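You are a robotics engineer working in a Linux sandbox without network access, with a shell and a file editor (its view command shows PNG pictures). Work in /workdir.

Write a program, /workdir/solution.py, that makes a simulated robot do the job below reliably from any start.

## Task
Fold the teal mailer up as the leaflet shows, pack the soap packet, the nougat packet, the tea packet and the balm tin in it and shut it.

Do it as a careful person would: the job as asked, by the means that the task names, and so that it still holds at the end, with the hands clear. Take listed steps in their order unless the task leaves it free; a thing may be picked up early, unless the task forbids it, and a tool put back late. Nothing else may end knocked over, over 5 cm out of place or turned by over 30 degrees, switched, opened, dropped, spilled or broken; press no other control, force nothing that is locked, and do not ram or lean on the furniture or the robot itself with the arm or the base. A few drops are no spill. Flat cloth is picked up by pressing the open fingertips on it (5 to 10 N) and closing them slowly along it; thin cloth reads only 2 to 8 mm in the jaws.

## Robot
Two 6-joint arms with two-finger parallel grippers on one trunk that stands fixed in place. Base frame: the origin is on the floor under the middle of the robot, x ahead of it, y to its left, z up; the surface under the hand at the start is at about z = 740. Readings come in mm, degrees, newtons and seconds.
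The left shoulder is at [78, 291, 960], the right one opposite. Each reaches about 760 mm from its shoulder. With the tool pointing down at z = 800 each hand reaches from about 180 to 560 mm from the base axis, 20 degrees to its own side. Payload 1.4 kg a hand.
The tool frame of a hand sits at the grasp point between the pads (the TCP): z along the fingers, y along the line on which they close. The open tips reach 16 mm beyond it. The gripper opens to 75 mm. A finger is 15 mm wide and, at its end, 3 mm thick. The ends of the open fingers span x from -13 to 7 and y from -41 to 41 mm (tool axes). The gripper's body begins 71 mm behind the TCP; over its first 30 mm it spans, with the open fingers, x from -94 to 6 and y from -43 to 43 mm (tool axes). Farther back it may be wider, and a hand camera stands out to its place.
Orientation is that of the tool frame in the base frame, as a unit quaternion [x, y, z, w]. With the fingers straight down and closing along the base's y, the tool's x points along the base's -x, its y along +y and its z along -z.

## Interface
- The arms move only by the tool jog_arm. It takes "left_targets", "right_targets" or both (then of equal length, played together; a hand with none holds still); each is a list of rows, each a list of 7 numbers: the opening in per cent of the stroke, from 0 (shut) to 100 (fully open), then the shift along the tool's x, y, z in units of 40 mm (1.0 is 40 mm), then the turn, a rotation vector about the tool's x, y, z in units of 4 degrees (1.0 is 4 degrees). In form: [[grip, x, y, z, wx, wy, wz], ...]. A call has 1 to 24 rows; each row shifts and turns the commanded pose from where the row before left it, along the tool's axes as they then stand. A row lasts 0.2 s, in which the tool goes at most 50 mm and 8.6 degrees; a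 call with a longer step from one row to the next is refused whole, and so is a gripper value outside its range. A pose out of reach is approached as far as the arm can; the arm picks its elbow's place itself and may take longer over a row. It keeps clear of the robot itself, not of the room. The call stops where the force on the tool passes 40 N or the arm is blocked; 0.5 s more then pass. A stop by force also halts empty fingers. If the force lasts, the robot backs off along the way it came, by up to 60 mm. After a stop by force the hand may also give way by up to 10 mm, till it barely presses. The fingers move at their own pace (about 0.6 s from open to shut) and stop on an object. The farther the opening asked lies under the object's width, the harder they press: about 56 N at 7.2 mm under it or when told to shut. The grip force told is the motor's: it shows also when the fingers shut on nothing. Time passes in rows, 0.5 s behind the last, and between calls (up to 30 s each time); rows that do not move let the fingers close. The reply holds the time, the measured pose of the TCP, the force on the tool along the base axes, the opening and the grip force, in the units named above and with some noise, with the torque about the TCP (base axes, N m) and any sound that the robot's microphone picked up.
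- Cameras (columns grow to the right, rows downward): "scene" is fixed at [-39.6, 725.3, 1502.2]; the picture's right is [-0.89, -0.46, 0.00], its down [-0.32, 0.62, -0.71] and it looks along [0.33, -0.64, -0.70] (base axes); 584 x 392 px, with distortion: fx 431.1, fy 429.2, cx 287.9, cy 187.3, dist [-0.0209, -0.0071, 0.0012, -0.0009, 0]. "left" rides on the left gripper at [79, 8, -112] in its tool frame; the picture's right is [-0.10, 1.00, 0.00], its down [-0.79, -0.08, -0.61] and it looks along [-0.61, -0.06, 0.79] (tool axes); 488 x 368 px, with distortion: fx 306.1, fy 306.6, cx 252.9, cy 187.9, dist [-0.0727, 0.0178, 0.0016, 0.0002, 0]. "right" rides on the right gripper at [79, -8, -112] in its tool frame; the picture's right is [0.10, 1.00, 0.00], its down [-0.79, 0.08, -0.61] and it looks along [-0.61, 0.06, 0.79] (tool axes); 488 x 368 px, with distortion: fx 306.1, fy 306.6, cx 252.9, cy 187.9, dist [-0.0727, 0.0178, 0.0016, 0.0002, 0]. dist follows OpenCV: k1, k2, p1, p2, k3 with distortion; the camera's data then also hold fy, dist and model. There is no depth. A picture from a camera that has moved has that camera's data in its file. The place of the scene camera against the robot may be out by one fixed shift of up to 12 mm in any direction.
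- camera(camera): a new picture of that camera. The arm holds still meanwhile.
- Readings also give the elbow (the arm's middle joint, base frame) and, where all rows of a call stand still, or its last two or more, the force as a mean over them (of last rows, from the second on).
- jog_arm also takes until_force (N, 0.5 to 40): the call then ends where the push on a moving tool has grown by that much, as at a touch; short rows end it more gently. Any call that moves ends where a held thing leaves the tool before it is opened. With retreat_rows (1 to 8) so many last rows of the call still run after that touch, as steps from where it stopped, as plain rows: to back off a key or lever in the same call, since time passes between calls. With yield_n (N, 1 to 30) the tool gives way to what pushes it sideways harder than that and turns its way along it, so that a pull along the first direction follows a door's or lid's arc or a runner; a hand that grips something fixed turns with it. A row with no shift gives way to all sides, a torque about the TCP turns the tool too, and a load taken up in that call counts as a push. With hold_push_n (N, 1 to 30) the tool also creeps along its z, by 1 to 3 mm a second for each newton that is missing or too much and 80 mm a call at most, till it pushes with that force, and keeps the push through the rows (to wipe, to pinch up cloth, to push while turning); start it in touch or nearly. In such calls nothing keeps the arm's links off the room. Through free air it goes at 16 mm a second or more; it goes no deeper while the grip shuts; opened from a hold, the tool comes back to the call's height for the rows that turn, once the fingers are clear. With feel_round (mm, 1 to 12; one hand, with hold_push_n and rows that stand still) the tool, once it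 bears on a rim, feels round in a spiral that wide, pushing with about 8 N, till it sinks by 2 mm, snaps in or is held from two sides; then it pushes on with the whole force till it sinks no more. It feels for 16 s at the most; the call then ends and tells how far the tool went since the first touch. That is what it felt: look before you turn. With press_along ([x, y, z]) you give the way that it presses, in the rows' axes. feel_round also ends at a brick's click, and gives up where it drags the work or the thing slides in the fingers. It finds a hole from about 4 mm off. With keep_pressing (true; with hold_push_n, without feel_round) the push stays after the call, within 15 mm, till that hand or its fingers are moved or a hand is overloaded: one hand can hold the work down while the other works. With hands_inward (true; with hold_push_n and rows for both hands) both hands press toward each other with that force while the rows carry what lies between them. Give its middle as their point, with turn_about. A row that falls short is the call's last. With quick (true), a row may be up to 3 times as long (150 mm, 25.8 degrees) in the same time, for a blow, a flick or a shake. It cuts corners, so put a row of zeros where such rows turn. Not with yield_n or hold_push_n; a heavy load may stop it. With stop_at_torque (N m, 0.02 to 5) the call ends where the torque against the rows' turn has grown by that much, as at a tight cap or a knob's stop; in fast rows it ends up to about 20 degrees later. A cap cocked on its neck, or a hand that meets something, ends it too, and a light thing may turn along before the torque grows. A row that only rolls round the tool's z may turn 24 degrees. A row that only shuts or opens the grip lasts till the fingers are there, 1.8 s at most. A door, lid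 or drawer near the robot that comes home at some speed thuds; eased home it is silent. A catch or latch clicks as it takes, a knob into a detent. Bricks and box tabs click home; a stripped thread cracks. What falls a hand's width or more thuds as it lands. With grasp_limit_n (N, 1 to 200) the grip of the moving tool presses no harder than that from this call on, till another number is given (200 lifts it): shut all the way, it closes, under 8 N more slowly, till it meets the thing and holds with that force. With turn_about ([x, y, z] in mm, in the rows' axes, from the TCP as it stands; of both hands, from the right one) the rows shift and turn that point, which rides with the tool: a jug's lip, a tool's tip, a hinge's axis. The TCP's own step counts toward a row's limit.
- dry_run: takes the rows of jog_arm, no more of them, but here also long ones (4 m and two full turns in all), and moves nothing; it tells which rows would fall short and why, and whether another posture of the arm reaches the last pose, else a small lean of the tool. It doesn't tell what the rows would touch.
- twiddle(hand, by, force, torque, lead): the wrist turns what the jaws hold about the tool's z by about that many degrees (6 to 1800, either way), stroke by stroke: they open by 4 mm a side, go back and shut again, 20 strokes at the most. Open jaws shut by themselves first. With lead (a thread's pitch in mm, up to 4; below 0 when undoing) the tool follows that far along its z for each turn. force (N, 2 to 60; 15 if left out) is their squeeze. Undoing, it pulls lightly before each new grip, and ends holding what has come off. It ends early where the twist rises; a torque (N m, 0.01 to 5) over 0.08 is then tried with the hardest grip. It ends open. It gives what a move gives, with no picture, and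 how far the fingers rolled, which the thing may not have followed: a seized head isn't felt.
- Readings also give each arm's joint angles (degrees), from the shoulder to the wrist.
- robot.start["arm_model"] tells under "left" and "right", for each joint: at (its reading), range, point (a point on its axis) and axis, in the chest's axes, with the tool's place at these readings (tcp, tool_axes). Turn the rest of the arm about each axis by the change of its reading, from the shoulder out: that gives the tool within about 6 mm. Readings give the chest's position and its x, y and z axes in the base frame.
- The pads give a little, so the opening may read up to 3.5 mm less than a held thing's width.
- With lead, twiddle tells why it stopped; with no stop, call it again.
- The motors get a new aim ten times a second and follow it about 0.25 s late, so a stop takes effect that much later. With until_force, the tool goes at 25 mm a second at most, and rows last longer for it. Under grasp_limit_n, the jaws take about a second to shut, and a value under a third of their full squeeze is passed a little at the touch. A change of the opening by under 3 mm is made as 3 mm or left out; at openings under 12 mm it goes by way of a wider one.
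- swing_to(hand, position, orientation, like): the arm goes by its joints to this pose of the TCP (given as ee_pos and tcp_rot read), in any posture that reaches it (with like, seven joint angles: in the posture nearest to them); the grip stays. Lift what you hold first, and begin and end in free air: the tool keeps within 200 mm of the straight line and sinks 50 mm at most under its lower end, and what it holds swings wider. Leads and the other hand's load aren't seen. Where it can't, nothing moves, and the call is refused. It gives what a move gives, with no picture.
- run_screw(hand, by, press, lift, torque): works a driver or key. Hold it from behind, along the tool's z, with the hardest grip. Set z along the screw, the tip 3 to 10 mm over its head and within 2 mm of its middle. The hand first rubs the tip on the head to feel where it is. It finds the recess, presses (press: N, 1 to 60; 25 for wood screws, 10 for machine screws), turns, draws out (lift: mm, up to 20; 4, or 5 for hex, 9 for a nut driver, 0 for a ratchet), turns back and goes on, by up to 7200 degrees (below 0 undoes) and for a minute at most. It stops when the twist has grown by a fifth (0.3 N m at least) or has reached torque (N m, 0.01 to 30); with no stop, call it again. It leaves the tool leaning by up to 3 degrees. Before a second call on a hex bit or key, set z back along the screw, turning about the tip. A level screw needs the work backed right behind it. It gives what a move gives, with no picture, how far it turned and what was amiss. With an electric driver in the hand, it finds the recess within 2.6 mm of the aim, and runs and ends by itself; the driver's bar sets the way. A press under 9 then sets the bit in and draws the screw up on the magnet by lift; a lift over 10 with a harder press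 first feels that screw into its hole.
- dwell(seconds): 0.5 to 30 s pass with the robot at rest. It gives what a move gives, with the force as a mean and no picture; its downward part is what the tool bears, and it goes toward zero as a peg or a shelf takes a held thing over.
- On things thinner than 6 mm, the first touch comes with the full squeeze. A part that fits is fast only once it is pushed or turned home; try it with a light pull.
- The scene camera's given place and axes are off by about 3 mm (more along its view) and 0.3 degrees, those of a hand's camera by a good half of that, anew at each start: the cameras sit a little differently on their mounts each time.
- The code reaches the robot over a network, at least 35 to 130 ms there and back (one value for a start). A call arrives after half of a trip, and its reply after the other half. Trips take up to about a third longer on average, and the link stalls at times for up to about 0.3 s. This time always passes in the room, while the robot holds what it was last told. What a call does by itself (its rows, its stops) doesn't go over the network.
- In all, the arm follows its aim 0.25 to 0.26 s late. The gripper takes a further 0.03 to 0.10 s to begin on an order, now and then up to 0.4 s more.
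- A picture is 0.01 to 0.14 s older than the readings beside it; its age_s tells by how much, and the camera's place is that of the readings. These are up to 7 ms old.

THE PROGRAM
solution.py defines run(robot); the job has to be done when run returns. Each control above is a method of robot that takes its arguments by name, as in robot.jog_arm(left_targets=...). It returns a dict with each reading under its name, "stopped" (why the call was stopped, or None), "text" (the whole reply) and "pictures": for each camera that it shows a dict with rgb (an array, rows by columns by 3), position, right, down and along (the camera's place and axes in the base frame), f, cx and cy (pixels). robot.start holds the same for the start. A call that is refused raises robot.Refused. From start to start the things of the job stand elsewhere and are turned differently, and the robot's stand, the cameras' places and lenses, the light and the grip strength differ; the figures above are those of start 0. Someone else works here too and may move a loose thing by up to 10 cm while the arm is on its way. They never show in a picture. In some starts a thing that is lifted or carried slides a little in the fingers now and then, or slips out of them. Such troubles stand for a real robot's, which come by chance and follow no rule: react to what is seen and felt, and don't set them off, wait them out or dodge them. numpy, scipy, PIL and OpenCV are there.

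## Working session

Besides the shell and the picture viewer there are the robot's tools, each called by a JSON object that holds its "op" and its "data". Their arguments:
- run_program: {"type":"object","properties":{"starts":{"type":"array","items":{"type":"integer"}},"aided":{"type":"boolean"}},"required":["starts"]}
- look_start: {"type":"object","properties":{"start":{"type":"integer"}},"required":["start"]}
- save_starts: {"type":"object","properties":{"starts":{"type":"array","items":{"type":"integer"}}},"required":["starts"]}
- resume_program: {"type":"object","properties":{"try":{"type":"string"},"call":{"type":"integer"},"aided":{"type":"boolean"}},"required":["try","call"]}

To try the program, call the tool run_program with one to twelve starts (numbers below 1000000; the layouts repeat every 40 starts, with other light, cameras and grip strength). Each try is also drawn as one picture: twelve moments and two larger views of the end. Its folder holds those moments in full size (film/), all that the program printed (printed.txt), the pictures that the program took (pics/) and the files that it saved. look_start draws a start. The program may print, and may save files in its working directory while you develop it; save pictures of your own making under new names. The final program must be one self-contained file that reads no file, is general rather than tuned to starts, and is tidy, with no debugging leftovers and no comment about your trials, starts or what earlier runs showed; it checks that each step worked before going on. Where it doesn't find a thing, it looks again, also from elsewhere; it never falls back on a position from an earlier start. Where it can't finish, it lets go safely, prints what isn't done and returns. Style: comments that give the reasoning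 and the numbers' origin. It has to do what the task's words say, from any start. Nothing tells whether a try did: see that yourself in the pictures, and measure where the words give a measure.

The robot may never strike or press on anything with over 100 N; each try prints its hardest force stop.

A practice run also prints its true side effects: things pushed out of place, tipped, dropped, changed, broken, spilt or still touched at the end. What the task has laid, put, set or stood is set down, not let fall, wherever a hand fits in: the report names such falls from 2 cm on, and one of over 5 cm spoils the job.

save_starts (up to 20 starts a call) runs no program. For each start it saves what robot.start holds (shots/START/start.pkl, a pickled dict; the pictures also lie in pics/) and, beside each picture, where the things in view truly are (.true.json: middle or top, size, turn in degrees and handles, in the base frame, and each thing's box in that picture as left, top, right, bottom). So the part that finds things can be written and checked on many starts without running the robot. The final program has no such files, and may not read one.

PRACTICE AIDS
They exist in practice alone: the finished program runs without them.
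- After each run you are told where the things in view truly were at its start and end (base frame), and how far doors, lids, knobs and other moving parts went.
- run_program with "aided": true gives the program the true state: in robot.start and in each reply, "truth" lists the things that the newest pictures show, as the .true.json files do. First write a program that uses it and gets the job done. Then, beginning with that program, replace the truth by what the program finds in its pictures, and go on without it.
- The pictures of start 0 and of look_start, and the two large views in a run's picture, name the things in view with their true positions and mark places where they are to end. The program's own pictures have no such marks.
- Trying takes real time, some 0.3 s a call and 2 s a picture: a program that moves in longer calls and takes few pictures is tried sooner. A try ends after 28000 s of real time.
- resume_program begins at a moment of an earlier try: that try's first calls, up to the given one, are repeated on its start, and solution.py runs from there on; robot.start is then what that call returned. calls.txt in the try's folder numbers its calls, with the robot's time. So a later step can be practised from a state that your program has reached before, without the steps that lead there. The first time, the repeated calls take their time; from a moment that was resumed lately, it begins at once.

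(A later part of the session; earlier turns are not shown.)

{"op": "run_program", "data": {"starts": [200,212,213,214,215,216,217,218,219,231,232,233]}}

```text
start 200: the program ran to its end; ended at 1772 s after 1066 calls; force stops 0; side effects: none; picture: runs/157_start200/film.png
truly, at the start (base frame, mm): teal mailer middle [308.0, 36.0, 741.0], turned -134.0 degrees; soap packet middle [346.0, 397.0, 751.0], turned -120.0 degrees; teal mailer inside top [311.0, 33.0, 743.0], turned -134.0 degrees; nougat packet middle [340.0, 476.0, 750.0], turned -24.0 degrees; tea packet middle [282.0, -228.0, 751.0], turned -160.0 degrees; balm tin middle [329.0, -405.0, 751.0], turned 84.0 degrees; teal mailer left front ear middle [330.0, 180.0, 741.0], turned to -0.0 degrees (shut 90.0, open 0.0); teal mailer right back ear middle [286.0, -109.0, 741.0], turned to 0.0 degrees (shut 90.0, open 0.0); teal mailer right lid wing middle [357.0, -160.0, 741.0], turned to 0.0 degrees (shut 90.0, open 0.0); teal mailer left outer wall middle [397.0, 128.0, 741.0], turned to -0.0 degrees (shut 90.0, open 0.0); teal mailer left wall top middle [419.0, 151.0, 741.0], turned to 0.0 degrees (shut 90.0, open 0.0); teal mailer back wall middle [370.0, -24.0, 741.0], turned to -0.0 degrees (shut 90.0, open 0.0); teal mailer left inner wall middle [441.0, 174.0, 741.0], turned to 0.0 degrees (shut 90.0, open 0.0); teal mailer lid middle [431.0, -82.0, 741.0], turned to -0.0 degrees (shut 90.0, open 0.0); teal mailer right outer wall middle [220.0, -57.0, 741.0], turned to -0.0 degrees (shut 90.0, open 0.0); teal mailer right wall top middle [198.0, -80.0, 741.0], turned to 0.0 degrees (shut 90.0, open 0.0)
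truly, at the end (base frame, mm): teal mailer right wall top middle [453.0, -98.0, 799.0], turned to 93.7 degrees (shut 90.0, open 0.0); teal mailer left wall top middle [460.0, 92.0, 800.0], turned to 85.9 degrees (shut 90.0, open 0.0); teal mailer right lid wing middle [453.0, -84.0, 778.0], turned to 104.3 degrees (shut 90.0, open 0.0); teal mailer right outer wall middle [452.0, -101.0, 771.0], turned to 89.5 degrees (shut 90.0, open 0.0); teal mailer right inner wall middle [453.0, -94.0, 771.0], turned to 85.6 degrees (shut 90.0, open 0.0); teal mailer left lid wing middle [459.0, 80.0, 778.0], turned to 102.4 degrees (shut 90.0, open 0.0); teal mailer left outer wall middle [460.0, 96.0, 771.0], turned to 89.5 degrees (shut 90.0, open 0.0); teal mailer left inner wall middle [460.0, 89.0, 771.0], turned to 93.4 degrees (shut 90.0, open 0.0); teal mailer tuck flap middle [402.0, -1.0, 772.0], turned to 90.1 degrees (shut 90.0, open 0.0); teal mailer lid middle [457.0, -3.0, 799.0], turned to 89.5 degrees (shut 90.0, open 0.0); teal mailer front wall middle [399.0, 0.0, 770.0], turned to 89.1 degrees (shut 90.0, open 0.0); teal mailer back wall middle [512.0, -5.0, 771.0], turned to 91.3 degrees (shut 90.0, open 0.0)
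truly, parts that move: teal mailer left front ear turns from 90 (shut) to 0 (open) degrees: -0 at the start, -10 to 135.4 on the way, 89.5 at the end; teal mailer right back ear turns from 90 (shut) to 0 (open) degrees: 0 at the start, -1.1 to 128.9 on the way, 89.5 at the end; teal mailer right lid wing turns from 90 (shut) to 0 (open) degrees: 0 at the start, 0 to 172 on the way, 104.3 at the end; teal mailer left outer wall turns from 90 (shut) to 0 (open) degrees: -0 at the start, -0.1 to 89.9 on the way, 89.5 at the end; teal mailer left wall top turns from 90 (shut) to 0 (open) degrees: 0 at the start, -0.1 to 98.2 on the way, 85.9 at the end; teal mailer back wall turns from 90 (shut) to 0 (open) degrees: -0 at the start, -0 to 136.8 on the way, 91.3 at the end; teal mailer left inner wall turns from 90 (shut) to 0 (open) degrees: 0 at the start, 0 to 107.4 on the way, 93.4 at the end; teal mailer lid turns from 90 (shut) to 0 (open) degrees: -0 at the start, -5 to 90.7 on the way, 89.5 at the end
The mailer is folded, packed and shut.

start 212: the program ran to its end; ended at 1737 s after 1022 calls; force stops 0; side effects: none; picture: runs/157_start212/film.png
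truly, at the start (base frame, mm): teal mailer middle [447.0, -105.0, 741.0], turned -127.0 degrees; soap packet middle [537.0, 264.0, 751.0], turned -54.0 degrees; teal mailer inside top [450.0, -107.0, 743.0], turned -127.0 degrees; nougat packet middle [470.0, 169.0, 750.0], turned -176.0 degrees; tea packet middle [451.0, -446.0, 751.0], turned -11.0 degrees; balm tin middle [629.0, -423.0, 751.0], turned -66.0 degrees; teal mailer right inner wall middle [330.0, -257.0, 741.0], turned to 0.0 degrees (shut 90.0, open 0.0); teal mailer right wall top middle [350.0, -232.0, 741.0], turned to 0.0 degrees (shut 90.0, open 0.0); teal mailer right back ear middle [441.0, -251.0, 741.0], turned to 0.0 degrees (shut 90.0, open 0.0); teal mailer right outer wall middle [369.0, -206.0, 741.0], turned to -0.0 degrees (shut 90.0, open 0.0); teal mailer right lid wing middle [516.0, -295.0, 741.0], turned to 0.0 degrees (shut 90.0, open 0.0); teal mailer left front ear middle [453.0, 41.0, 741.0], turned to -0.0 degrees (shut 90.0, open 0.0); teal mailer front wall middle [379.0, -53.0, 741.0], turned to 0.0 degrees (shut 90.0, open 0.0); teal mailer right front ear middle [307.0, -149.0, 741.0], turned to -0.0 degrees (shut 90.0, open 0.0); teal mailer back wall middle [515.0, -157.0, 741.0], turned to -0.0 degrees (shut 90.0, open 0.0); teal mailer lid middle [581.0, -208.0, 741.0], turned to -0.0 degrees (shut 90.0, open 0.0)
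truly, at the end (base frame, mm): teal mailer right wall top middle [442.0, -80.0, 799.0], turned to 93.7 degrees (shut 90.0, open 0.0); teal mailer left wall top middle [463.0, 109.0, 799.0], turned to 92.4 degrees (shut 90.0, open 0.0); teal mailer right outer wall middle [441.0, -84.0, 771.0], turned to 89.5 degrees (shut 90.0, open 0.0); teal mailer right lid wing middle [444.0, -68.0, 776.0], turned to 101.6 degrees (shut 90.0, open 0.0); teal mailer right inner wall middle [442.0, -77.0, 771.0], turned to 85.6 degrees (shut 90.0, open 0.0); teal mailer left lid wing middle [462.0, 96.0, 776.0], turned to 102.4 degrees (shut 90.0, open 0.0); teal mailer left outer wall middle [463.0, 112.0, 771.0], turned to 89.5 degrees (shut 90.0, open 0.0); teal mailer left inner wall middle [462.0, 105.0, 771.0], turned to 86.9 degrees (shut 90.0, open 0.0); teal mailer front wall middle [396.0, 20.0, 770.0], turned to 89.3 degrees (shut 90.0, open 0.0); teal mailer tuck flap middle [399.0, 20.0, 769.0], turned to 88.1 degrees (shut 90.0, open 0.0); teal mailer lid middle [453.0, 14.0, 797.0], turned to 91.4 degrees (shut 90.0, open 0.0); teal mailer back wall middle [508.0, 8.0, 771.0], turned to 91.0 degrees (shut 90.0, open 0.0)
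truly, parts that move: teal mailer right inner wall turns from 90 (shut) to 0 (open) degrees: 0 at the start, -0.4 to 109.5 on the way, 85.6 at the end; teal mailer right wall top turns from 90 (shut) to 0 (open) degrees: 0 at the start, 0 to 99.3 on the way, 93.7 at the end; teal mailer right back ear turns from 90 (shut) to 0 (open) degrees: 0 at the start, -1.1 to 127 on the way, 89.5 at the end; teal mailer right outer wall turns from 90 (shut) to 0 (open) degrees: -0 at the start, -0.2 to 90.4 on the way, 89.5 at the end; teal mailer right lid wing turns from 90 (shut) to 0 (open) degrees: 0 at the start, -0.2 to 172 on the way, 101.6 at the end; teal mailer left front ear turns from 90 (shut) to 0 (open) degrees: -0 at the start, -22.4 to 152 on the way, 89.5 at the end; teal mailer front wall turns from 90 (shut) to 0 (open) degrees: 0 at the start, 0 to 144.4 on the way, 89.3 at the end; teal mailer right front ear turns from 90 (shut) to 0 (open) degrees: -0 at the start, -22.4 to 136.7 on the way, 89.5 at the end
The mailer is folded, packed and shut.

start 213: the program ran to its end; ended at 1708 s after 1031 calls; force stops 0; side effects: none; picture: runs/157_start213/film.png
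truly, at the start (base frame, mm): teal mailer middle [409.0, -154.0, 741.0], turned 32.0 degrees; soap packet middle [369.0, 302.0, 751.0], turned 11.0 degrees; teal mailer inside top [407.0, -150.0, 743.0], turned 32.0 degrees; nougat packet middle [492.0, 212.0, 750.0], turned 119.0 degrees; tea packet middle [473.0, -366.0, 751.0], turned -78.0 degrees; balm tin middle [642.0, -396.0, 751.0], turned -76.0 degrees; teal mailer tuck flap middle [276.0, 58.0, 741.0], turned to -0.0 degrees (shut 90.0, open 0.0); teal mailer lid middle [319.0, -10.0, 741.0], turned to -0.0 degrees (shut 90.0, open 0.0); teal mailer left lid wing middle [227.0, -67.0, 741.0], turned to 0.0 degrees (shut 90.0, open 0.0); teal mailer right lid wing middle [410.0, 48.0, 741.0], turned to 0.0 degrees (shut 90.0, open 0.0); teal mailer left outer wall middle [301.0, -222.0, 741.0], turned to -0.0 degrees (shut 90.0, open 0.0); teal mailer left wall top middle [274.0, -239.0, 741.0], turned to 0.0 degrees (shut 90.0, open 0.0); teal mailer left inner wall middle [247.0, -256.0, 741.0], turned to 0.0 degrees (shut 90.0, open 0.0); teal mailer left front ear middle [352.0, -289.0, 741.0], turned to -0.0 degrees (shut 90.0, open 0.0); teal mailer back wall middle [363.0, -81.0, 741.0], turned to -0.0 degrees (shut 90.0, open 0.0); teal mailer left back ear middle [263.0, -146.0, 741.0], turned to 0.0 degrees (shut 90.0, open 0.0)
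truly, at the end (base frame, mm): teal mailer right wall top middle [459.0, -96.0, 799.0], turned to 93.4 degrees (shut 90.0, open 0.0); teal mailer left wall top middle [472.0, 94.0, 799.0], turned to 93.5 degrees (shut 90.0, open 0.0); teal mailer right outer wall middle [459.0, -99.0, 771.0], turned to 89.5 degrees (shut 90.0, open 0.0); teal mailer right lid wing middle [459.0, -81.0, 779.0], turned to 108.0 degrees (shut 90.0, open 0.0); teal mailer right inner wall middle [459.0, -92.0, 771.0], turned to 85.9 degrees (shut 90.0, open 0.0); teal mailer left lid wing middle [470.0, 81.0, 778.0], turned to 103.0 degrees (shut 90.0, open 0.0); teal mailer left outer wall middle [472.0, 97.0, 771.0], turned to 89.5 degrees (shut 90.0, open 0.0); teal mailer left inner wall middle [472.0, 90.0, 771.0], turned to 85.8 degrees (shut 90.0, open 0.0); teal mailer tuck flap middle [411.0, 3.0, 773.0], turned to 90.2 degrees (shut 90.0, open 0.0); teal mailer front wall middle [409.0, 3.0, 770.0], turned to 89.1 degrees (shut 90.0, open 0.0); teal mailer lid middle [466.0, -1.0, 799.0], turned to 89.4 degrees (shut 90.0, open 0.0); teal mailer back wall middle [521.0, -5.0, 771.0], turned to 91.3 degrees (shut 90.0, open 0.0)
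truly, parts that move: teal mailer tuck flap turns from 90 (shut) to 0 (open) degrees: -0 at the start, -0 to 115.9 on the way, 90.2 at the end; teal mailer lid turns from 90 (shut) to 0 (open) degrees: -0 at the start, -6 to 89.7 on the way, 89.4 at the end; teal mailer left lid wing turns from 90 (shut) to 0 (open) degrees: 0 at the start, -0.1 to 172 on the way, 103 at the end; teal mailer right lid wing turns from 90 (shut) to 0 (open) degrees: 0 at the start, -0.3 to 172 on the way, 108 at the end; teal mailer left outer wall turns from 90 (shut) to 0 (open) degrees: -0 at the start, -0.1 to 90.4 on the way, 89.5 at the end; teal mailer left wall top turns from 90 (shut) to 0 (open) degrees: 0 at the start, -0.8 to 99.1 on the way, 93.5 at the end; teal mailer left inner wall turns from 90 (shut) to 0 (open) degrees: 0 at the start, -0.1 to 107.6 on the way, 85.8 at the end; teal mailer left front ear turns from 90 (shut) to 0 (open) degrees: -0 at the start, -13.6 to 152.9 on the way, 89.5 at the end
The mailer is folded, packed and shut.

start 214: the program ran to its end; ended at 1657 s after 1019 calls; force stops 0; side effects: none; picture: runs/157_start214/film.png
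truly, at the start (base frame, mm): teal mailer middle [533.0, 69.0, 741.0], turned 144.0 degrees; soap packet middle [468.0, 360.0, 751.0], turned 99.0 degrees; teal mailer inside top [530.0, 66.0, 743.0], turned 144.0 degrees; nougat packet middle [573.0, 332.0, 750.0], turned 177.0 degrees; tea packet middle [507.0, -373.0, 751.0], turned -122.0 degrees; balm tin middle [403.0, -327.0, 751.0], turned -47.0 degrees; teal mailer tuck flap middle [387.0, -134.0, 741.0], turned to -0.0 degrees (shut 90.0, open 0.0); teal mailer right lid wing middle [345.0, -6.0, 741.0], turned to 0.0 degrees (shut 90.0, open 0.0); teal mailer lid middle [434.0, -68.0, 741.0], turned to -0.0 degrees (shut 90.0, open 0.0); teal mailer left lid wing middle [521.0, -132.0, 741.0], turned to 0.0 degrees (shut 90.0, open 0.0); teal mailer right back ear middle [386.0, 71.0, 741.0], turned to 0.0 degrees (shut 90.0, open 0.0); teal mailer back wall middle [483.0, 0.0, 741.0], turned to -0.0 degrees (shut 90.0, open 0.0); teal mailer left back ear middle [581.0, -69.0, 741.0], turned to 0.0 degrees (shut 90.0, open 0.0); teal mailer right inner wall middle [377.0, 181.0, 741.0], turned to 0.0 degrees (shut 90.0, open 0.0); teal mailer right outer wall middle [429.0, 144.0, 741.0], turned to -0.0 degrees (shut 90.0, open 0.0); teal mailer right wall top middle [403.0, 162.0, 741.0], turned to 0.0 degrees (shut 90.0, open 0.0)
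truly, at the end (base frame, mm): teal mailer right wall top middle [444.0, -99.0, 799.0], turned to 93.9 degrees (shut 90.0, open 0.0); teal mailer left wall top middle [457.0, 91.0, 800.0], turned to 86.3 degrees (shut 90.0, open 0.0); teal mailer right lid wing middle [445.0, -86.0, 778.0], turned to 104.4 degrees (shut 90.0, open 0.0); teal mailer right outer wall middle [444.0, -103.0, 771.0], turned to 89.5 degrees (shut 90.0, open 0.0); teal mailer right inner wall middle [444.0, -95.0, 771.0], turned to 85.4 degrees (shut 90.0, open 0.0); teal mailer left lid wing middle [456.0, 78.0, 778.0], turned to 102.1 degrees (shut 90.0, open 0.0); teal mailer left outer wall middle [457.0, 94.0, 771.0], turned to 89.5 degrees (shut 90.0, open 0.0); teal mailer left inner wall middle [457.0, 87.0, 771.0], turned to 92.9 degrees (shut 90.0, open 0.0); teal mailer lid middle [451.0, -4.0, 799.0], turned to 89.5 degrees (shut 90.0, open 0.0); teal mailer tuck flap middle [397.0, -1.0, 772.0], turned to 90.1 degrees (shut 90.0, open 0.0); teal mailer front wall middle [394.0, 0.0, 770.0], turned to 89.1 degrees (shut 90.0, open 0.0); teal mailer back wall middle [506.0, -8.0, 771.0], turned to 91.3 degrees (shut 90.0, open 0.0)
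truly, parts that move: teal mailer tuck flap turns from 90 (shut) to 0 (open) degrees: -0 at the start, -0 to 116 on the way, 90.1 at the end; teal mailer right lid wing turns from 90 (shut) to 0 (open) degrees: 0 at the start, 0 to 172 on the way, 104.4 at the end; teal mailer lid turns from 90 (shut) to 0 (open) degrees: -0 at the start, -6.8 to 90.7 on the way, 89.5 at the end; teal mailer left lid wing turns from 90 (shut) to 0 (open) degrees: 0 at the start, 0 to 172 on the way, 102.1 at the end; teal mailer right back ear turns from 90 (shut) to 0 (open) degrees: 0 at the start, -16.2 to 131 on the way, 89.5 at the end; teal mailer back wall turns from 90 (shut) to 0 (open) degrees: -0 at the start, -0.1 to 142.1 on the way, 91.3 at the end; teal mailer left back ear turns from 90 (shut) to 0 (open) degrees: 0 at the start, -16.2 to 159.4 on the way, 89.5 at the end; teal mailer right inner wall turns from 90 (shut) to 0 (open) degrees: 0 at the start, 0 to 110.3 on the way, 85.4 at the end
The mailer is folded, packed and shut.

start 215: the program ran to its end; ended at 1755 s after 1086 calls; force stops 0; side effects: none; picture: runs/157_start215/film.png
truly, at the start (base frame, mm): teal mailer middle [333.0, -41.0, 741.0], turned -85.0 degrees; soap packet middle [413.0, 387.0, 751.0], turned -46.0 degrees; teal mailer inside top [337.0, -41.0, 743.0], turned -85.0 degrees; nougat packet middle [245.0, 243.0, 750.0], turned 126.0 degrees; tea packet middle [601.0, -251.0, 751.0], turned -11.0 degrees; balm tin middle [394.0, -432.0, 751.0], turned 116.0 degrees; teal mailer right wall top middle [348.0, -200.0, 741.0], turned to 0.0 degrees (shut 90.0, open 0.0); teal mailer right inner wall middle [350.0, -232.0, 741.0], turned to 0.0 degrees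 (shut 90.0, open 0.0); teal mailer right outer wall middle [345.0, -168.0, 741.0], turned to -0.0 degrees (shut 90.0, open 0.0); teal mailer right front ear middle [260.0, -168.0, 741.0], turned to -0.0 degrees (shut 90.0, open 0.0); teal mailer right back ear middle [428.0, -153.0, 741.0], turned to 0.0 degrees (shut 90.0, open 0.0); teal mailer front wall middle [248.0, -49.0, 741.0], turned to 0.0 degrees (shut 90.0, open 0.0); teal mailer left front ear middle [239.0, 71.0, 741.0], turned to -0.0 degrees (shut 90.0, open 0.0); teal mailer left wall top middle [319.0, 118.0, 741.0], turned to 0.0 degrees (shut 90.0, open 0.0); teal mailer right lid wing middle [513.0, -134.0, 741.0], turned to 0.0 degrees (shut 90.0, open 0.0); teal mailer left outer wall middle [322.0, 86.0, 741.0], turned to -0.0 degrees (shut 90.0, open 0.0)
truly, at the end (base frame, mm): teal mailer left wall top middle [460.0, 96.0, 799.0], turned to 90.7 degrees (shut 90.0, open 0.0); teal mailer right wall top middle [459.0, -94.0, 799.0], turned to 93.2 degrees (shut 90.0, open 0.0); teal mailer left lid wing middle [460.0, 83.0, 778.0], turned to 103.0 degrees (shut 90.0, open 0.0); teal mailer left outer wall middle [460.0, 100.0, 771.0], turned to 89.5 degrees (shut 90.0, open 0.0); teal mailer right lid wing middle [459.0, -81.0, 778.0], turned to 104.0 degrees (shut 90.0, open 0.0); teal mailer right outer wall middle [459.0, -97.0, 771.0], turned to 89.5 degrees (shut 90.0, open 0.0); teal mailer left inner wall middle [460.0, 93.0, 771.0], turned to 88.6 degrees (shut 90.0, open 0.0); teal mailer right inner wall middle [459.0, -90.0, 771.0], turned to 86.1 degrees (shut 90.0, open 0.0); teal mailer tuck flap middle [406.0, 2.0, 772.0], turned to 90.1 degrees (shut 90.0, open 0.0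); teal mailer front wall middle [403.0, 2.0, 770.0], turned to 89.1 degrees (shut 90.0, open 0.0); teal mailer lid middle [460.0, 1.0, 799.0], turned to 89.5 degrees (shut 90.0, open 0.0); teal mailer back wall middle [515.0, 1.0, 771.0], turned to 91.3 degrees (shut 90.0, open 0.0)
truly, parts that move: teal mailer right wall top turns from 90 (shut) to 0 (open) degrees: 0 at the start, -0.1 to 94.7 on the way, 93.2 at the end; teal mailer right inner wall turns from 90 (shut) to 0 (open) degrees: 0 at the start, -0.1 to 111.6 on the way, 86.1 at the end; teal mailer right outer wall turns from 90 (shut) to 0 (open) degrees: -0 at the start, -0 to 90.4 on the way, 89.5 at the end; teal mailer right front ear turns from 90 (shut) to 0 (open) degrees: -0 at the start, -8.1 to 130 on the way, 89.5 at the end; teal mailer right back ear turns from 90 (shut) to 0 (open) degrees: 0 at the start, -4.1 to 127 on the way, 89.5 at the end; teal mailer front wall turns from 90 (shut) to 0 (open) degrees: 0 at the start, -0.1 to 138.7 on the way, 89.1 at the end; teal mailer left front ear turns from 90 (shut) to 0 (open) degrees: -0 at the start, -8.1 to 134.3 on the way, 89.5 at the end; teal mailer left wall top turns from 90 (shut) to 0 (open) degrees: 0 at the start, -0.1 to 99.3 on the way, 90.7 at the end
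The mailer is folded, packed and shut.

start 216: the program ran to its end; ended at 1731 s after 1073 calls; force stops 0; side effects: none; picture: runs/157_start216/film.png
truly, at the start (base frame, mm): teal mailer middle [542.0, 43.0, 741.0], turned 123.0 degrees; soap packet middle [366.0, 336.0, 751.0], turned -91.0 degrees; teal mailer inside top [538.0, 41.0, 743.0], turned 123.0 degrees; nougat packet middle [264.0, 162.0, 750.0], turned 93.0 degrees; tea packet middle [431.0, -315.0, 751.0], turned 120.0 degrees; balm tin middle [330.0, -321.0, 751.0], turned 61.0 degrees; teal mailer tuck flap middle [333.0, -94.0, 741.0], turned to -0.0 degrees (shut 90.0, open 0.0); teal mailer right lid wing middle [340.0, 40.0, 741.0], turned to 0.0 degrees (shut 90.0, open 0.0); teal mailer right back ear middle [406.0, 97.0, 741.0], turned to 0.0 degrees (shut 90.0, open 0.0); teal mailer lid middle [400.0, -50.0, 741.0], turned to -0.0 degrees (shut 90.0, open 0.0); teal mailer left lid wing middle [459.0, -141.0, 741.0], turned to 0.0 degrees (shut 90.0, open 0.0); teal mailer right inner wall middle [437.0, 204.0, 741.0], turned to 0.0 degrees (shut 90.0, open 0.0); teal mailer right wall top middle [454.0, 177.0, 741.0], turned to 0.0 degrees (shut 90.0, open 0.0); teal mailer right outer wall middle [472.0, 150.0, 741.0], turned to -0.0 degrees (shut 90.0, open 0.0); teal mailer back wall middle [470.0, -4.0, 741.0], turned to -0.0 degrees (shut 90.0, open 0.0); teal mailer left back ear middle [537.0, -103.0, 741.0], turned to 0.0 degrees (shut 90.0, open 0.0)
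truly, at the end (base frame, mm): teal mailer right wall top middle [445.0, -90.0, 799.0], turned to 94.9 degrees (shut 90.0, open 0.0); teal mailer left wall top middle [454.0, 100.0, 800.0], turned to 86.4 degrees (shut 90.0, open 0.0); teal mailer right outer wall middle [445.0, -93.0, 771.0], turned to 89.6 degrees (shut 90.0, open 0.0); teal mailer right lid wing middle [445.0, -76.0, 778.0], turned to 104.5 degrees (shut 90.0, open 0.0); teal mailer right inner wall middle [445.0, -86.0, 770.0], turned to 85.0 degrees (shut 90.0, open 0.0); teal mailer left lid wing middle [453.0, 88.0, 778.0], turned to 102.1 degrees (shut 90.0, open 0.0); teal mailer left outer wall middle [454.0, 104.0, 771.0], turned to 89.5 degrees (shut 90.0, open 0.0); teal mailer left inner wall middle [454.0, 97.0, 771.0], turned to 92.9 degrees (shut 90.0, open 0.0); teal mailer tuck flap middle [395.0, 8.0, 772.0], turned to 90.0 degrees (shut 90.0, open 0.0); teal mailer front wall middle [392.0, 8.0, 770.0], turned to 89.1 degrees (shut 90.0, open 0.0); teal mailer lid middle [450.0, 5.0, 799.0], turned to 89.6 degrees (shut 90.0, open 0.0); teal mailer back wall middle [505.0, 3.0, 771.0], turned to 91.3 degrees (shut 90.0, open 0.0)
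truly, parts that move: teal mailer tuck flap turns from 90 (shut) to 0 (open) degrees: -0 at the start, -0 to 116 on the way, 90 at the end; teal mailer right lid wing turns from 90 (shut) to 0 (open) degrees: 0 at the start, 0 to 172 on the way, 104.5 at the end; teal mailer right back ear turns from 90 (shut) to 0 (open) degrees: 0 at the start, -17.3 to 133.2 on the way, 89.5 at the end; teal mailer lid turns from 90 (shut) to 0 (open) degrees: -0 at the start, -6.6 to 90.8 on the way, 89.6 at the end; teal mailer left lid wing turns from 90 (shut) to 0 (open) degrees: 0 at the start, -0.1 to 172 on the way, 102.1 at the end; teal mailer right inner wall turns from 90 (shut) to 0 (open) degrees: 0 at the start, 0 to 106 on the way, 85 at the end; teal mailer right wall top turns from 90 (shut) to 0 (open) degrees: 0 at the start, 0 to 99.2 on the way, 94.9 at the end; teal mailer right outer wall turns from 90 (shut) to 0 (open) degrees: -0 at the start, -0 to 90.4 on the way, 89.6 at the end
The mailer is folded, packed and shut.

start 217: the program ran to its end; ended at 1902 s after 1103 calls; force stops 0; side effects: none; picture: runs/157_start217/film.png
truly, at the start (base frame, mm): teal mailer middle [342.0, -65.0, 741.0], turned 116.0 degrees; soap packet middle [339.0, 262.0, 751.0], turned -24.0 degrees; teal mailer inside top [338.0, -67.0, 743.0], turned 116.0 degrees; nougat packet middle [424.0, 199.0, 750.0], turned -179.0 degrees; tea packet middle [214.0, -395.0, 751.0], turned 169.0 degrees; balm tin middle [321.0, -385.0, 751.0], turned -153.0 degrees; teal mailer right outer wall middle [285.0, 49.0, 741.0], turned to -0.0 degrees (shut 90.0, open 0.0); teal mailer right wall top middle [271.0, 78.0, 741.0], turned to 0.0 degrees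 (shut 90.0, open 0.0); teal mailer right inner wall middle [257.0, 107.0, 741.0], turned to 0.0 degrees (shut 90.0, open 0.0); teal mailer right back ear middle [213.0, 5.0, 741.0], turned to 0.0 degrees (shut 90.0, open 0.0); teal mailer right front ear middle [364.0, 79.0, 741.0], turned to -0.0 degrees (shut 90.0, open 0.0); teal mailer back wall middle [265.0, -103.0, 741.0], turned to -0.0 degrees (shut 90.0, open 0.0); teal mailer left back ear middle [319.0, -210.0, 741.0], turned to 0.0 degrees (shut 90.0, open 0.0); teal mailer left lid wing middle [237.0, -238.0, 741.0], turned to 0.0 degrees (shut 90.0, open 0.0); teal mailer front wall middle [418.0, -28.0, 741.0], turned to 0.0 degrees (shut 90.0, open 0.0); teal mailer left wall top middle [412.0, -209.0, 741.0], turned to 0.0 degrees (shut 90.0, open 0.0)
truly, at the end (base frame, mm): teal mailer right wall top middle [441.0, -86.0, 799.0], turned to 94.1 degrees (shut 90.0, open 0.0); teal mailer left wall top middle [461.0, 104.0, 799.0], turned to 92.2 degrees (shut 90.0, open 0.0); teal mailer right outer wall middle [441.0, -89.0, 771.0], turned to 89.5 degrees (shut 90.0, open 0.0); teal mailer right lid wing middle [442.0, -72.0, 778.0], turned to 104.0 degrees (shut 90.0, open 0.0); teal mailer right inner wall middle [441.0, -82.0, 771.0], turned to 85.2 degrees (shut 90.0, open 0.0); teal mailer left lid wing middle [459.0, 91.0, 778.0], turned to 102.1 degrees (shut 90.0, open 0.0); teal mailer left outer wall middle [461.0, 107.0, 771.0], turned to 89.5 degrees (shut 90.0, open 0.0); teal mailer left inner wall middle [460.0, 100.0, 771.0], turned to 87.1 degrees (shut 90.0, open 0.0); teal mailer tuck flap middle [397.0, 15.0, 772.0], turned to 90.0 degrees (shut 90.0, open 0.0); teal mailer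 front wall middle [394.0, 15.0, 770.0], turned to 89.1 degrees (shut 90.0, open 0.0); teal mailer lid middle [451.0, 9.0, 799.0], turned to 89.6 degrees (shut 90.0, open 0.0); teal mailer back wall middle [506.0, 3.0, 771.0], turned to 91.3 degrees (shut 90.0, open 0.0); leaflet middle [700.0, -113.0, 873.0], turned -93.0 degrees
truly, parts that move: teal mailer right outer wall turns from 90 (shut) to 0 (open) degrees: -0 at the start, -0 to 90.4 on the way, 89.5 at the end; teal mailer right wall top turns from 90 (shut) to 0 (open) degrees: 0 at the start, 0 to 99.1 on the way, 94.1 at the end; teal mailer right inner wall turns from 90 (shut) to 0 (open) degrees: 0 at the start, 0 to 110.6 on the way, 85.2 at the end; teal mailer right back ear turns from 90 (shut) to 0 (open) degrees: 0 at the start, -0.7 to 128.6 on the way, 89.5 at the end; teal mailer right front ear turns from 90 (shut) to 0 (open) degrees: -0 at the start, -9.6 to 136.9 on the way, 89.5 at the end; teal mailer back wall turns from 90 (shut) to 0 (open) degrees: -0 at the start, -0 to 141.3 on the way, 91.3 at the end; teal mailer left back ear turns from 90 (shut) to 0 (open) degrees: 0 at the start, -13.6 to 161.4 on the way, 89.5 at the end; teal mailer left lid wing turns from 90 (shut) to 0 (open) degrees: 0 at the start, -0.2 to 172 on the way, 102.1 at the end
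The mailer is folded, packed and shut.

start 218: the program ran to its end; ended at 1870 s after 1136 calls; force stops 0; side effects: none; picture: runs/157_start218/film.png
truly, at the start (base frame, mm): teal mailer middle [470.0, 43.0, 741.0], turned -113.0 degrees; soap packet middle [432.0, 327.0, 751.0], turned 75.0 degrees; teal mailer inside top [474.0, 41.0, 743.0], turned -113.0 degrees; nougat packet middle [548.0, 322.0, 750.0], turned 137.0 degrees; tea packet middle [640.0, -392.0, 751.0], turned -59.0 degrees; balm tin middle [469.0, -277.0, 751.0], turned 93.0 degrees; teal mailer front wall middle [392.0, 76.0, 741.0], turned to 0.0 degrees (shut 90.0, open 0.0); teal mailer right front ear middle [346.0, -34.0, 741.0], turned to -0.0 degrees (shut 90.0, open 0.0); teal mailer left front ear middle [441.0, 186.0, 741.0], turned to -0.0 degrees (shut 90.0, open 0.0); teal mailer right outer wall middle [420.0, -74.0, 741.0], turned to -0.0 degrees (shut 90.0, open 0.0); teal mailer right wall top middle [407.0, -104.0, 741.0], turned to 0.0 degrees (shut 90.0, open 0.0); teal mailer left outer wall middle [521.0, 160.0, 741.0], turned to -0.0 degrees (shut 90.0, open 0.0); teal mailer right inner wall middle [395.0, -133.0, 741.0], turned to 0.0 degrees (shut 90.0, open 0.0); teal mailer left wall top middle [534.0, 190.0, 741.0], turned to 0.0 degrees (shut 90.0, open 0.0); teal mailer back wall middle [549.0, 9.0, 741.0], turned to -0.0 degrees (shut 90.0, open 0.0); teal mailer left inner wall middle [546.0, 219.0, 741.0], turned to 0.0 degrees (shut 90.0, open 0.0)
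truly, at the end (base frame, mm): teal mailer right wall top middle [429.0, -102.0, 799.0], turned to 93.9 degrees (shut 90.0, open 0.0); teal mailer left wall top middle [459.0, 86.0, 800.0], turned to 87.3 degrees (shut 90.0, open 0.0); teal mailer right outer wall middle [429.0, -105.0, 771.0], turned to 89.5 degrees (shut 90.0, open 0.0); teal mailer right lid wing middle [431.0, -89.0, 778.0], turned to 104.0 degrees (shut 90.0, open 0.0); teal mailer right inner wall middle [430.0, -98.0, 771.0], turned to 85.3 degrees (shut 90.0, open 0.0); teal mailer left lid wing middle [457.0, 73.0, 778.0], turned to 102.3 degrees (shut 90.0, open 0.0); teal mailer left outer wall middle [460.0, 89.0, 771.0], turned to 89.5 degrees (shut 90.0, open 0.0); teal mailer left inner wall middle [459.0, 82.0, 771.0], turned to 92.0 degrees (shut 90.0, open 0.0); teal mailer tuck flap middle [391.0, 0.0, 772.0], turned to 90.0 degrees (shut 90.0, open 0.0); teal mailer front wall middle [388.0, 1.0, 770.0], turned to 89.1 degrees (shut 90.0, open 0.0); teal mailer lid middle [445.0, -8.0, 799.0], turned to 89.6 degrees (shut 90.0, open 0.0); teal mailer back wall middle [500.0, -17.0, 771.0], turned to 91.3 degrees (shut 90.0, open 0.0)
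truly, parts that move: teal mailer front wall turns from 90 (shut) to 0 (open) degrees: 0 at the start, 0 to 137.9 on the way, 89.1 at the end; teal mailer right front ear turns from 90 (shut) to 0 (open) degrees: -0 at the start, -6.4 to 136.9 on the way, 89.5 at the end; teal mailer left front ear turns from 90 (shut) to 0 (open) degrees: -0 at the start, -6.4 to 152.4 on the way, 89.5 at the end; teal mailer right outer wall turns from 90 (shut) to 0 (open) degrees: -0 at the start, -1.3 to 90.5 on the way, 89.5 at the end; teal mailer right wall top turns from 90 (shut) to 0 (open) degrees: 0 at the start, -2.1 to 99 on the way, 93.9 at the end; teal mailer left outer wall turns from 90 (shut) to 0 (open) degrees: -0 at the start, -0.1 to 90 on the way, 89.5 at the end; teal mailer right inner wall turns from 90 (shut) to 0 (open) degrees: 0 at the start, 0 to 111.9 on the way, 85.3 at the end; teal mailer left wall top turns from 90 (shut) to 0 (open) degrees: 0 at the start, -0.5 to 98.2 on the way, 87.3 at the end
The mailer is folded, packed and shut.

start 219: the program ran to its end; ended at 1704 s after 1039 calls; force stops 0; side effects: none; picture: runs/157_start219/film.png
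truly, at the start (base frame, mm): teal mailer middle [573.0, -69.0, 741.0], turned 95.0 degrees; soap packet middle [393.0, 291.0, 751.0], turned 3.0 degrees; teal mailer inside top [569.0, -69.0, 743.0], turned 95.0 degrees; nougat packet middle [435.0, 185.0, 750.0], turned 169.0 degrees; tea packet middle [505.0, -401.0, 751.0], turned -179.0 degrees; balm tin middle [421.0, -288.0, 751.0], turned 8.0 degrees; teal mailer right lid wing middle [393.0, 24.0, 741.0], turned to 0.0 degrees (shut 90.0, open 0.0); teal mailer tuck flap middle [324.0, -90.0, 741.0], turned to -0.0 degrees (shut 90.0, open 0.0); teal mailer right back ear middle [478.0, 43.0, 741.0], turned to 0.0 degrees (shut 90.0, open 0.0); teal mailer left lid wing middle [412.0, -191.0, 741.0], turned to 0.0 degrees (shut 90.0, open 0.0); teal mailer lid middle [404.0, -84.0, 741.0], turned to -0.0 degrees (shut 90.0, open 0.0); teal mailer right inner wall middle [556.0, 122.0, 741.0], turned to 0.0 degrees (shut 90.0, open 0.0); teal mailer right wall top middle [559.0, 90.0, 741.0], turned to 0.0 degrees (shut 90.0, open 0.0); teal mailer left back ear middle [499.0, -196.0, 741.0], turned to 0.0 degrees (shut 90.0, open 0.0); teal mailer right outer wall middle [562.0, 58.0, 741.0], turned to -0.0 degrees (shut 90.0, open 0.0); teal mailer back wall middle [487.0, -76.0, 741.0], turned to -0.0 degrees (shut 90.0, open 0.0)
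truly, at the end (base frame, mm): teal mailer left wall top middle [453.0, 116.0, 800.0], turned to 86.9 degrees (shut 90.0, open 0.0); teal mailer right wall top middle [463.0, -74.0, 799.0], turned to 93.6 degrees (shut 90.0, open 0.0); teal mailer left lid wing middle [453.0, 103.0, 778.0], turned to 102.3 degrees (shut 90.0, open 0.0); teal mailer left outer wall middle [452.0, 119.0, 771.0], turned to 89.5 degrees (shut 90.0, open 0.0); teal mailer left inner wall middle [453.0, 112.0, 771.0], turned to 92.3 degrees (shut 90.0, open 0.0); teal mailer right lid wing middle [462.0, -61.0, 778.0], turned to 103.6 degrees (shut 90.0, open 0.0); teal mailer right outer wall middle [463.0, -77.0, 771.0], turned to 89.5 degrees (shut 90.0, open 0.0); teal mailer right inner wall middle [463.0, -70.0, 771.0], turned to 85.7 degrees (shut 90.0, open 0.0); teal mailer tuck flap middle [404.0, 18.0, 773.0], turned to 90.2 degrees (shut 90.0, open 0.0); teal mailer front wall middle [401.0, 18.0, 770.0], turned to 89.1 degrees (shut 90.0, open 0.0); teal mailer lid middle [458.0, 21.0, 799.0], turned to 89.4 degrees (shut 90.0, open 0.0); teal mailer back wall middle [514.0, 24.0, 771.0], turned to 91.2 degrees (shut 90.0, open 0.0)
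truly, parts that move: teal mailer right lid wing turns from 90 (shut) to 0 (open) degrees: 0 at the start, -1 to 172 on the way, 103.6 at the end; teal mailer tuck flap turns from 90 (shut) to 0 (open) degrees: -0 at the start, -0.1 to 115.9 on the way, 90.2 at the end; teal mailer right back ear turns from 90 (shut) to 0 (open) degrees: 0 at the start, -10.9 to 129.5 on the way, 89.5 at the end; teal mailer left lid wing turns from 90 (shut) to 0 (open) degrees: 0 at the start, 0 to 172 on the way, 102.3 at the end; teal mailer lid turns from 90 (shut) to 0 (open) degrees: -0 at the start, -5.7 to 90.6 on the way, 89.4 at the end; teal mailer right inner wall turns from 90 (shut) to 0 (open) degrees: 0 at the start, -0.3 to 110.3 on the way, 85.7 at the end; teal mailer right wall top turns from 90 (shut) to 0 (open) degrees: 0 at the start, 0 to 97.4 on the way, 93.6 at the end; teal mailer left back ear turns from 90 (shut) to 0 (open) degrees: 0 at the start, -10.9 to 162.4 on the way, 89.5 at the end
The mailer is folded, packed and shut.

start 231: the program ran to its end; ended at 1693 s after 1061 calls; force stops 0; side effects: none; picture: runs/157_start231/film.png
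truly, at the start (base frame, mm): teal mailer middle [426.0, -58.0, 741.0], turned 20.0 degrees; soap packet middle [302.0, 337.0, 751.0], turned 61.0 degrees; teal mailer inside top [425.0, -54.0, 743.0], turned 20.0 degrees; nougat packet middle [437.0, 311.0, 750.0], turned -155.0 degrees; tea packet middle [280.0, -305.0, 751.0], turned -122.0 degrees; balm tin middle [574.0, -414.0, 751.0], turned -3.0 degrees; teal mailer left lid wing middle [266.0, 66.0, 741.0], turned to 0.0 degrees (shut 90.0, open 0.0); teal mailer left front ear middle [342.0, -177.0, 741.0], turned to -0.0 degrees (shut 90.0, open 0.0); teal mailer left wall top middle [275.0, -112.0, 741.0], turned to 0.0 degrees (shut 90.0, open 0.0); teal mailer left inner wall middle [245.0, -122.0, 741.0], turned to 0.0 degrees (shut 90.0, open 0.0); teal mailer left outer wall middle [306.0, -101.0, 741.0], turned to -0.0 degrees (shut 90.0, open 0.0); teal mailer left back ear middle [285.0, -19.0, 741.0], turned to 0.0 degrees (shut 90.0, open 0.0); teal mailer lid middle [369.0, 102.0, 741.0], turned to -0.0 degrees (shut 90.0, open 0.0); teal mailer tuck flap middle [342.0, 177.0, 741.0], turned to -0.0 degrees (shut 90.0, open 0.0); teal mailer back wall middle [397.0, 23.0, 741.0], turned to -0.0 degrees (shut 90.0, open 0.0); teal mailer front wall middle [455.0, -138.0, 741.0], turned to 0.0 degrees (shut 90.0, open 0.0)
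truly, at the end (base frame, mm): teal mailer right wall top middle [448.0, -88.0, 799.0], turned to 93.6 degrees (shut 90.0, open 0.0); teal mailer left wall top middle [448.0, 102.0, 799.0], turned to 92.7 degrees (shut 90.0, open 0.0); teal mailer right lid wing middle [447.0, -75.0, 778.0], turned to 103.9 degrees (shut 90.0, open 0.0); teal mailer right outer wall middle [448.0, -92.0, 771.0], turned to 89.5 degrees (shut 90.0, open 0.0); teal mailer right inner wall middle [448.0, -85.0, 771.0], turned to 85.7 degrees (shut 90.0, open 0.0); teal mailer left lid wing middle [448.0, 89.0, 778.0], turned to 102.3 degrees (shut 90.0, open 0.0); teal mailer left outer wall middle [448.0, 105.0, 771.0], turned to 89.5 degrees (shut 90.0, open 0.0); teal mailer left inner wall middle [448.0, 98.0, 771.0], turned to 86.6 degrees (shut 90.0, open 0.0); teal mailer tuck flap middle [394.0, 7.0, 773.0], turned to 90.3 degrees (shut 90.0, open 0.0); teal mailer front wall middle [391.0, 7.0, 770.0], turned to 89.1 degrees (shut 90.0, open 0.0); teal mailer lid middle [448.0, 7.0, 799.0], turned to 89.3 degrees (shut 90.0, open 0.0); teal mailer back wall middle [504.0, 7.0, 771.0], turned to 91.3 degrees (shut 90.0, open 0.0)
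truly, parts that move: teal mailer left lid wing turns from 90 (shut) to 0 (open) degrees: 0 at the start, -0.2 to 172 on the way, 102.3 at the end; teal mailer left front ear turns from 90 (shut) to 0 (open) degrees: -0 at the start, -22.9 to 138.3 on the way, 89.5 at the end; teal mailer left wall top turns from 90 (shut) to 0 (open) degrees: 0 at the start, -0.9 to 98.2 on the way, 92.7 at the end; teal mailer left inner wall turns from 90 (shut) to 0 (open) degrees: 0 at the start, -0.2 to 106.1 on the way, 86.6 at the end; teal mailer left outer wall turns from 90 (shut) to 0 (open) degrees: -0 at the start, -0.1 to 90.1 on the way, 89.5 at the end; teal mailer left back ear turns from 90 (shut) to 0 (open) degrees: 0 at the start, -1.1 to 160.9 on the way, 89.5 at the end; teal mailer lid turns from 90 (shut) to 0 (open) degrees: -0 at the start, -6.2 to 90.6 on the way, 89.3 at the end; teal mailer tuck flap turns from 90 (shut) to 0 (open) degrees: -0 at the start, -0 to 115.9 on the way, 90.3 at the end
The mailer is folded, packed and shut.

start 232: the program ran to its end; ended at 1889 s after 1171 calls; force stops 0; side effects: none; picture: runs/157_start232/film.png
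truly, at the start (base frame, mm): teal mailer middle [342.0, -49.0, 741.0], turned -94.0 degrees; soap packet middle [228.0, 213.0, 751.0], turned 91.0 degrees; teal mailer inside top [346.0, -49.0, 743.0], turned -94.0 degrees; nougat packet middle [444.0, 261.0, 750.0], turned 39.0 degrees; tea packet middle [252.0, -363.0, 751.0], turned -118.0 degrees; balm tin middle [225.0, -220.0, 751.0], turned -156.0 degrees; teal mailer right outer wall middle [333.0, -176.0, 741.0], turned to -0.0 degrees (shut 90.0, open 0.0); teal mailer right wall top middle [331.0, -209.0, 741.0], turned to 0.0 degrees (shut 90.0, open 0.0); teal mailer right back ear middle [418.0, -174.0, 741.0], turned to 0.0 degrees (shut 90.0, open 0.0); teal mailer right inner wall middle [329.0, -240.0, 741.0], turned to 0.0 degrees (shut 90.0, open 0.0); teal mailer right front ear middle [250.0, -163.0, 741.0], turned to -0.0 degrees (shut 90.0, open 0.0); teal mailer back wall middle [427.0, -55.0, 741.0], turned to -0.0 degrees (shut 90.0, open 0.0); teal mailer right lid wing middle [505.0, -168.0, 741.0], turned to 0.0 degrees (shut 90.0, open 0.0); teal mailer front wall middle [257.0, -44.0, 741.0], turned to 0.0 degrees (shut 90.0, open 0.0); teal mailer left front ear middle [266.0, 76.0, 741.0], turned to -0.0 degrees (shut 90.0, open 0.0); teal mailer left outer wall middle [350.0, 78.0, 741.0], turned to -0.0 degrees (shut 90.0, open 0.0)
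truly, at the end (base frame, mm): teal mailer right wall top middle [498.0, -97.0, 799.0], turned to 93.6 degrees (shut 90.0, open 0.0); teal mailer left wall top middle [496.0, 94.0, 799.0], turned to 93.2 degrees (shut 90.0, open 0.0); teal mailer right lid wing middle [498.0, -83.0, 778.0], turned to 105.8 degrees (shut 90.0, open 0.0); teal mailer right outer wall middle [498.0, -100.0, 771.0], turned to 89.5 degrees (shut 90.0, open 0.0); teal mailer right inner wall middle [498.0, -93.0, 771.0], turned to 85.7 degrees (shut 90.0, open 0.0); teal mailer left lid wing middle [495.0, 81.0, 778.0], turned to 102.2 degrees (shut 90.0, open 0.0); teal mailer left outer wall middle [496.0, 97.0, 771.0], turned to 89.5 degrees (shut 90.0, open 0.0); teal mailer left inner wall middle [496.0, 90.0, 771.0], turned to 86.1 degrees (shut 90.0, open 0.0); teal mailer tuck flap middle [443.0, -2.0, 772.0], turned to 90.1 degrees (shut 90.0, open 0.0); teal mailer front wall middle [440.0, -2.0, 770.0], turned to 89.1 degrees (shut 90.0, open 0.0); teal mailer lid middle [497.0, -2.0, 799.0], turned to 89.5 degrees (shut 90.0, open 0.0); teal mailer back wall middle [553.0, -1.0, 771.0], turned to 91.3 degrees (shut 90.0, open 0.0)
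truly, parts that move: teal mailer right outer wall turns from 90 (shut) to 0 (open) degrees: -0 at the start, -0.1 to 90.2 on the way, 89.5 at the end; teal mailer right wall top turns from 90 (shut) to 0 (open) degrees: 0 at the start, -0.1 to 98.1 on the way, 93.6 at the end; teal mailer right back ear turns from 90 (shut) to 0 (open) degrees: 0 at the start, -4.1 to 128.2 on the way, 89.5 at the end; teal mailer right inner wall turns from 90 (shut) to 0 (open) degrees: 0 at the start, 0 to 104.2 on the way, 85.7 at the end; teal mailer right front ear turns from 90 (shut) to 0 (open) degrees: -0 at the start, -23.3 to 134.8 on the way, 89.5 at the end; teal mailer back wall turns from 90 (shut) to 0 (open) degrees: -0 at the start, -0.1 to 136.7 on the way, 91.3 at the end; teal mailer right lid wing turns from 90 (shut) to 0 (open) degrees: 0 at the start, 0 to 172 on the way, 105.8 at the end; teal mailer front wall turns from 90 (shut) to 0 (open) degrees: 0 at the start, 0 to 144.7 on the way, 89.1 at the end
The mailer is folded, packed and shut.

start 233: the program ran to its end; ended at 1731 s after 1052 calls; force stops 0; side effects: none; picture: runs/157_start233/film.png
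truly, at the start (base frame, mm): teal mailer middle [372.0, 63.0, 741.0], turned -96.0 degrees; soap packet middle [440.0, 346.0, 751.0], turned -28.0 degrees; teal mailer inside top [376.0, 63.0, 743.0], turned -96.0 degrees; nougat packet middle [306.0, 328.0, 750.0], turned -6.0 degrees; tea packet middle [557.0, -250.0, 751.0], turned -76.0 degrees; balm tin middle [380.0, -212.0, 751.0], turned -138.0 degrees; teal mailer right wall top middle [355.0, -95.0, 741.0], turned to 0.0 degrees (shut 90.0, open 0.0); teal mailer left front ear middle [302.0, 192.0, 741.0], turned to -0.0 degrees (shut 90.0, open 0.0); teal mailer right inner wall middle [351.0, -127.0, 741.0], turned to 0.0 degrees (shut 90.0, open 0.0); teal mailer right outer wall middle [358.0, -63.0, 741.0], turned to -0.0 degrees (shut 90.0, open 0.0); teal mailer left wall top middle [390.0, 222.0, 741.0], turned to 0.0 degrees (shut 90.0, open 0.0); teal mailer left outer wall middle [386.0, 190.0, 741.0], turned to -0.0 degrees (shut 90.0, open 0.0); teal mailer right front ear middle [275.0, -46.0, 741.0], turned to -0.0 degrees (shut 90.0, open 0.0); teal mailer left inner wall middle [393.0, 254.0, 741.0], turned to 0.0 degrees (shut 90.0, open 0.0); teal mailer right back ear middle [443.0, -65.0, 741.0], turned to 0.0 degrees (shut 90.0, open 0.0); teal mailer front wall middle [288.0, 73.0, 741.0], turned to 0.0 degrees (shut 90.0, open 0.0)
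truly, at the end (base frame, mm): teal mailer right wall top middle [448.0, -84.0, 799.0], turned to 93.7 degrees (shut 90.0, open 0.0); teal mailer left wall top middle [446.0, 106.0, 799.0], turned to 90.6 degrees (shut 90.0, open 0.0); teal mailer right lid wing middle [448.0, -71.0, 778.0], turned to 104.3 degrees (shut 90.0, open 0.0); teal mailer right outer wall middle [448.0, -87.0, 771.0], turned to 89.5 degrees (shut 90.0, open 0.0); teal mailer left lid wing middle [445.0, 93.0, 778.0], turned to 102.4 degrees (shut 90.0, open 0.0); teal mailer left outer wall middle [445.0, 110.0, 771.0], turned to 89.5 degrees (shut 90.0, open 0.0); teal mailer right inner wall middle [448.0, -80.0, 771.0], turned to 85.6 degrees (shut 90.0, open 0.0); teal mailer left inner wall middle [446.0, 102.0, 771.0], turned to 88.7 degrees (shut 90.0, open 0.0); teal mailer tuck flap middle [393.0, 10.0, 773.0], turned to 90.3 degrees (shut 90.0, open 0.0); teal mailer front wall middle [390.0, 10.0, 770.0], turned to 89.1 degrees (shut 90.0, open 0.0); teal mailer lid middle [447.0, 11.0, 799.0], turned to 89.3 degrees (shut 90.0, open 0.0); teal mailer back wall middle [503.0, 12.0, 771.0], turned to 91.3 degrees (shut 90.0, open 0.0)
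truly, parts that move: teal mailer right wall top turns from 90 (shut) to 0 (open) degrees: 0 at the start, 0 to 94.9 on the way, 93.7 at the end; teal mailer left front ear turns from 90 (shut) to 0 (open) degrees: -0 at the start, -22.2 to 151.3 on the way, 89.5 at the end; teal mailer right inner wall turns from 90 (shut) to 0 (open) degrees: 0 at the start, -0.1 to 111.4 on the way, 85.6 at the end; teal mailer right outer wall turns from 90 (shut) to 0 (open) degrees: -0 at the start, -0.1 to 90.4 on the way, 89.5 at the end; teal mailer left wall top turns from 90 (shut) to 0 (open) degrees: 0 at the start, -0.6 to 98.2 on the way, 90.6 at the end; teal mailer left outer wall turns from 90 (shut) to 0 (open) degrees: -0 at the start, -0.1 to 89.8 on the way, 89.5 at the end; teal mailer right front ear turns from 90 (shut) to 0 (open) degrees: -0 at the start, -22.2 to 139.6 on the way, 89.5 at the end; teal mailer left inner wall turns from 90 (shut) to 0 (open) degrees: 0 at the start, -0.1 to 107.1 on the way, 88.7 at the end
The mailer is folded, packed and shut.
```

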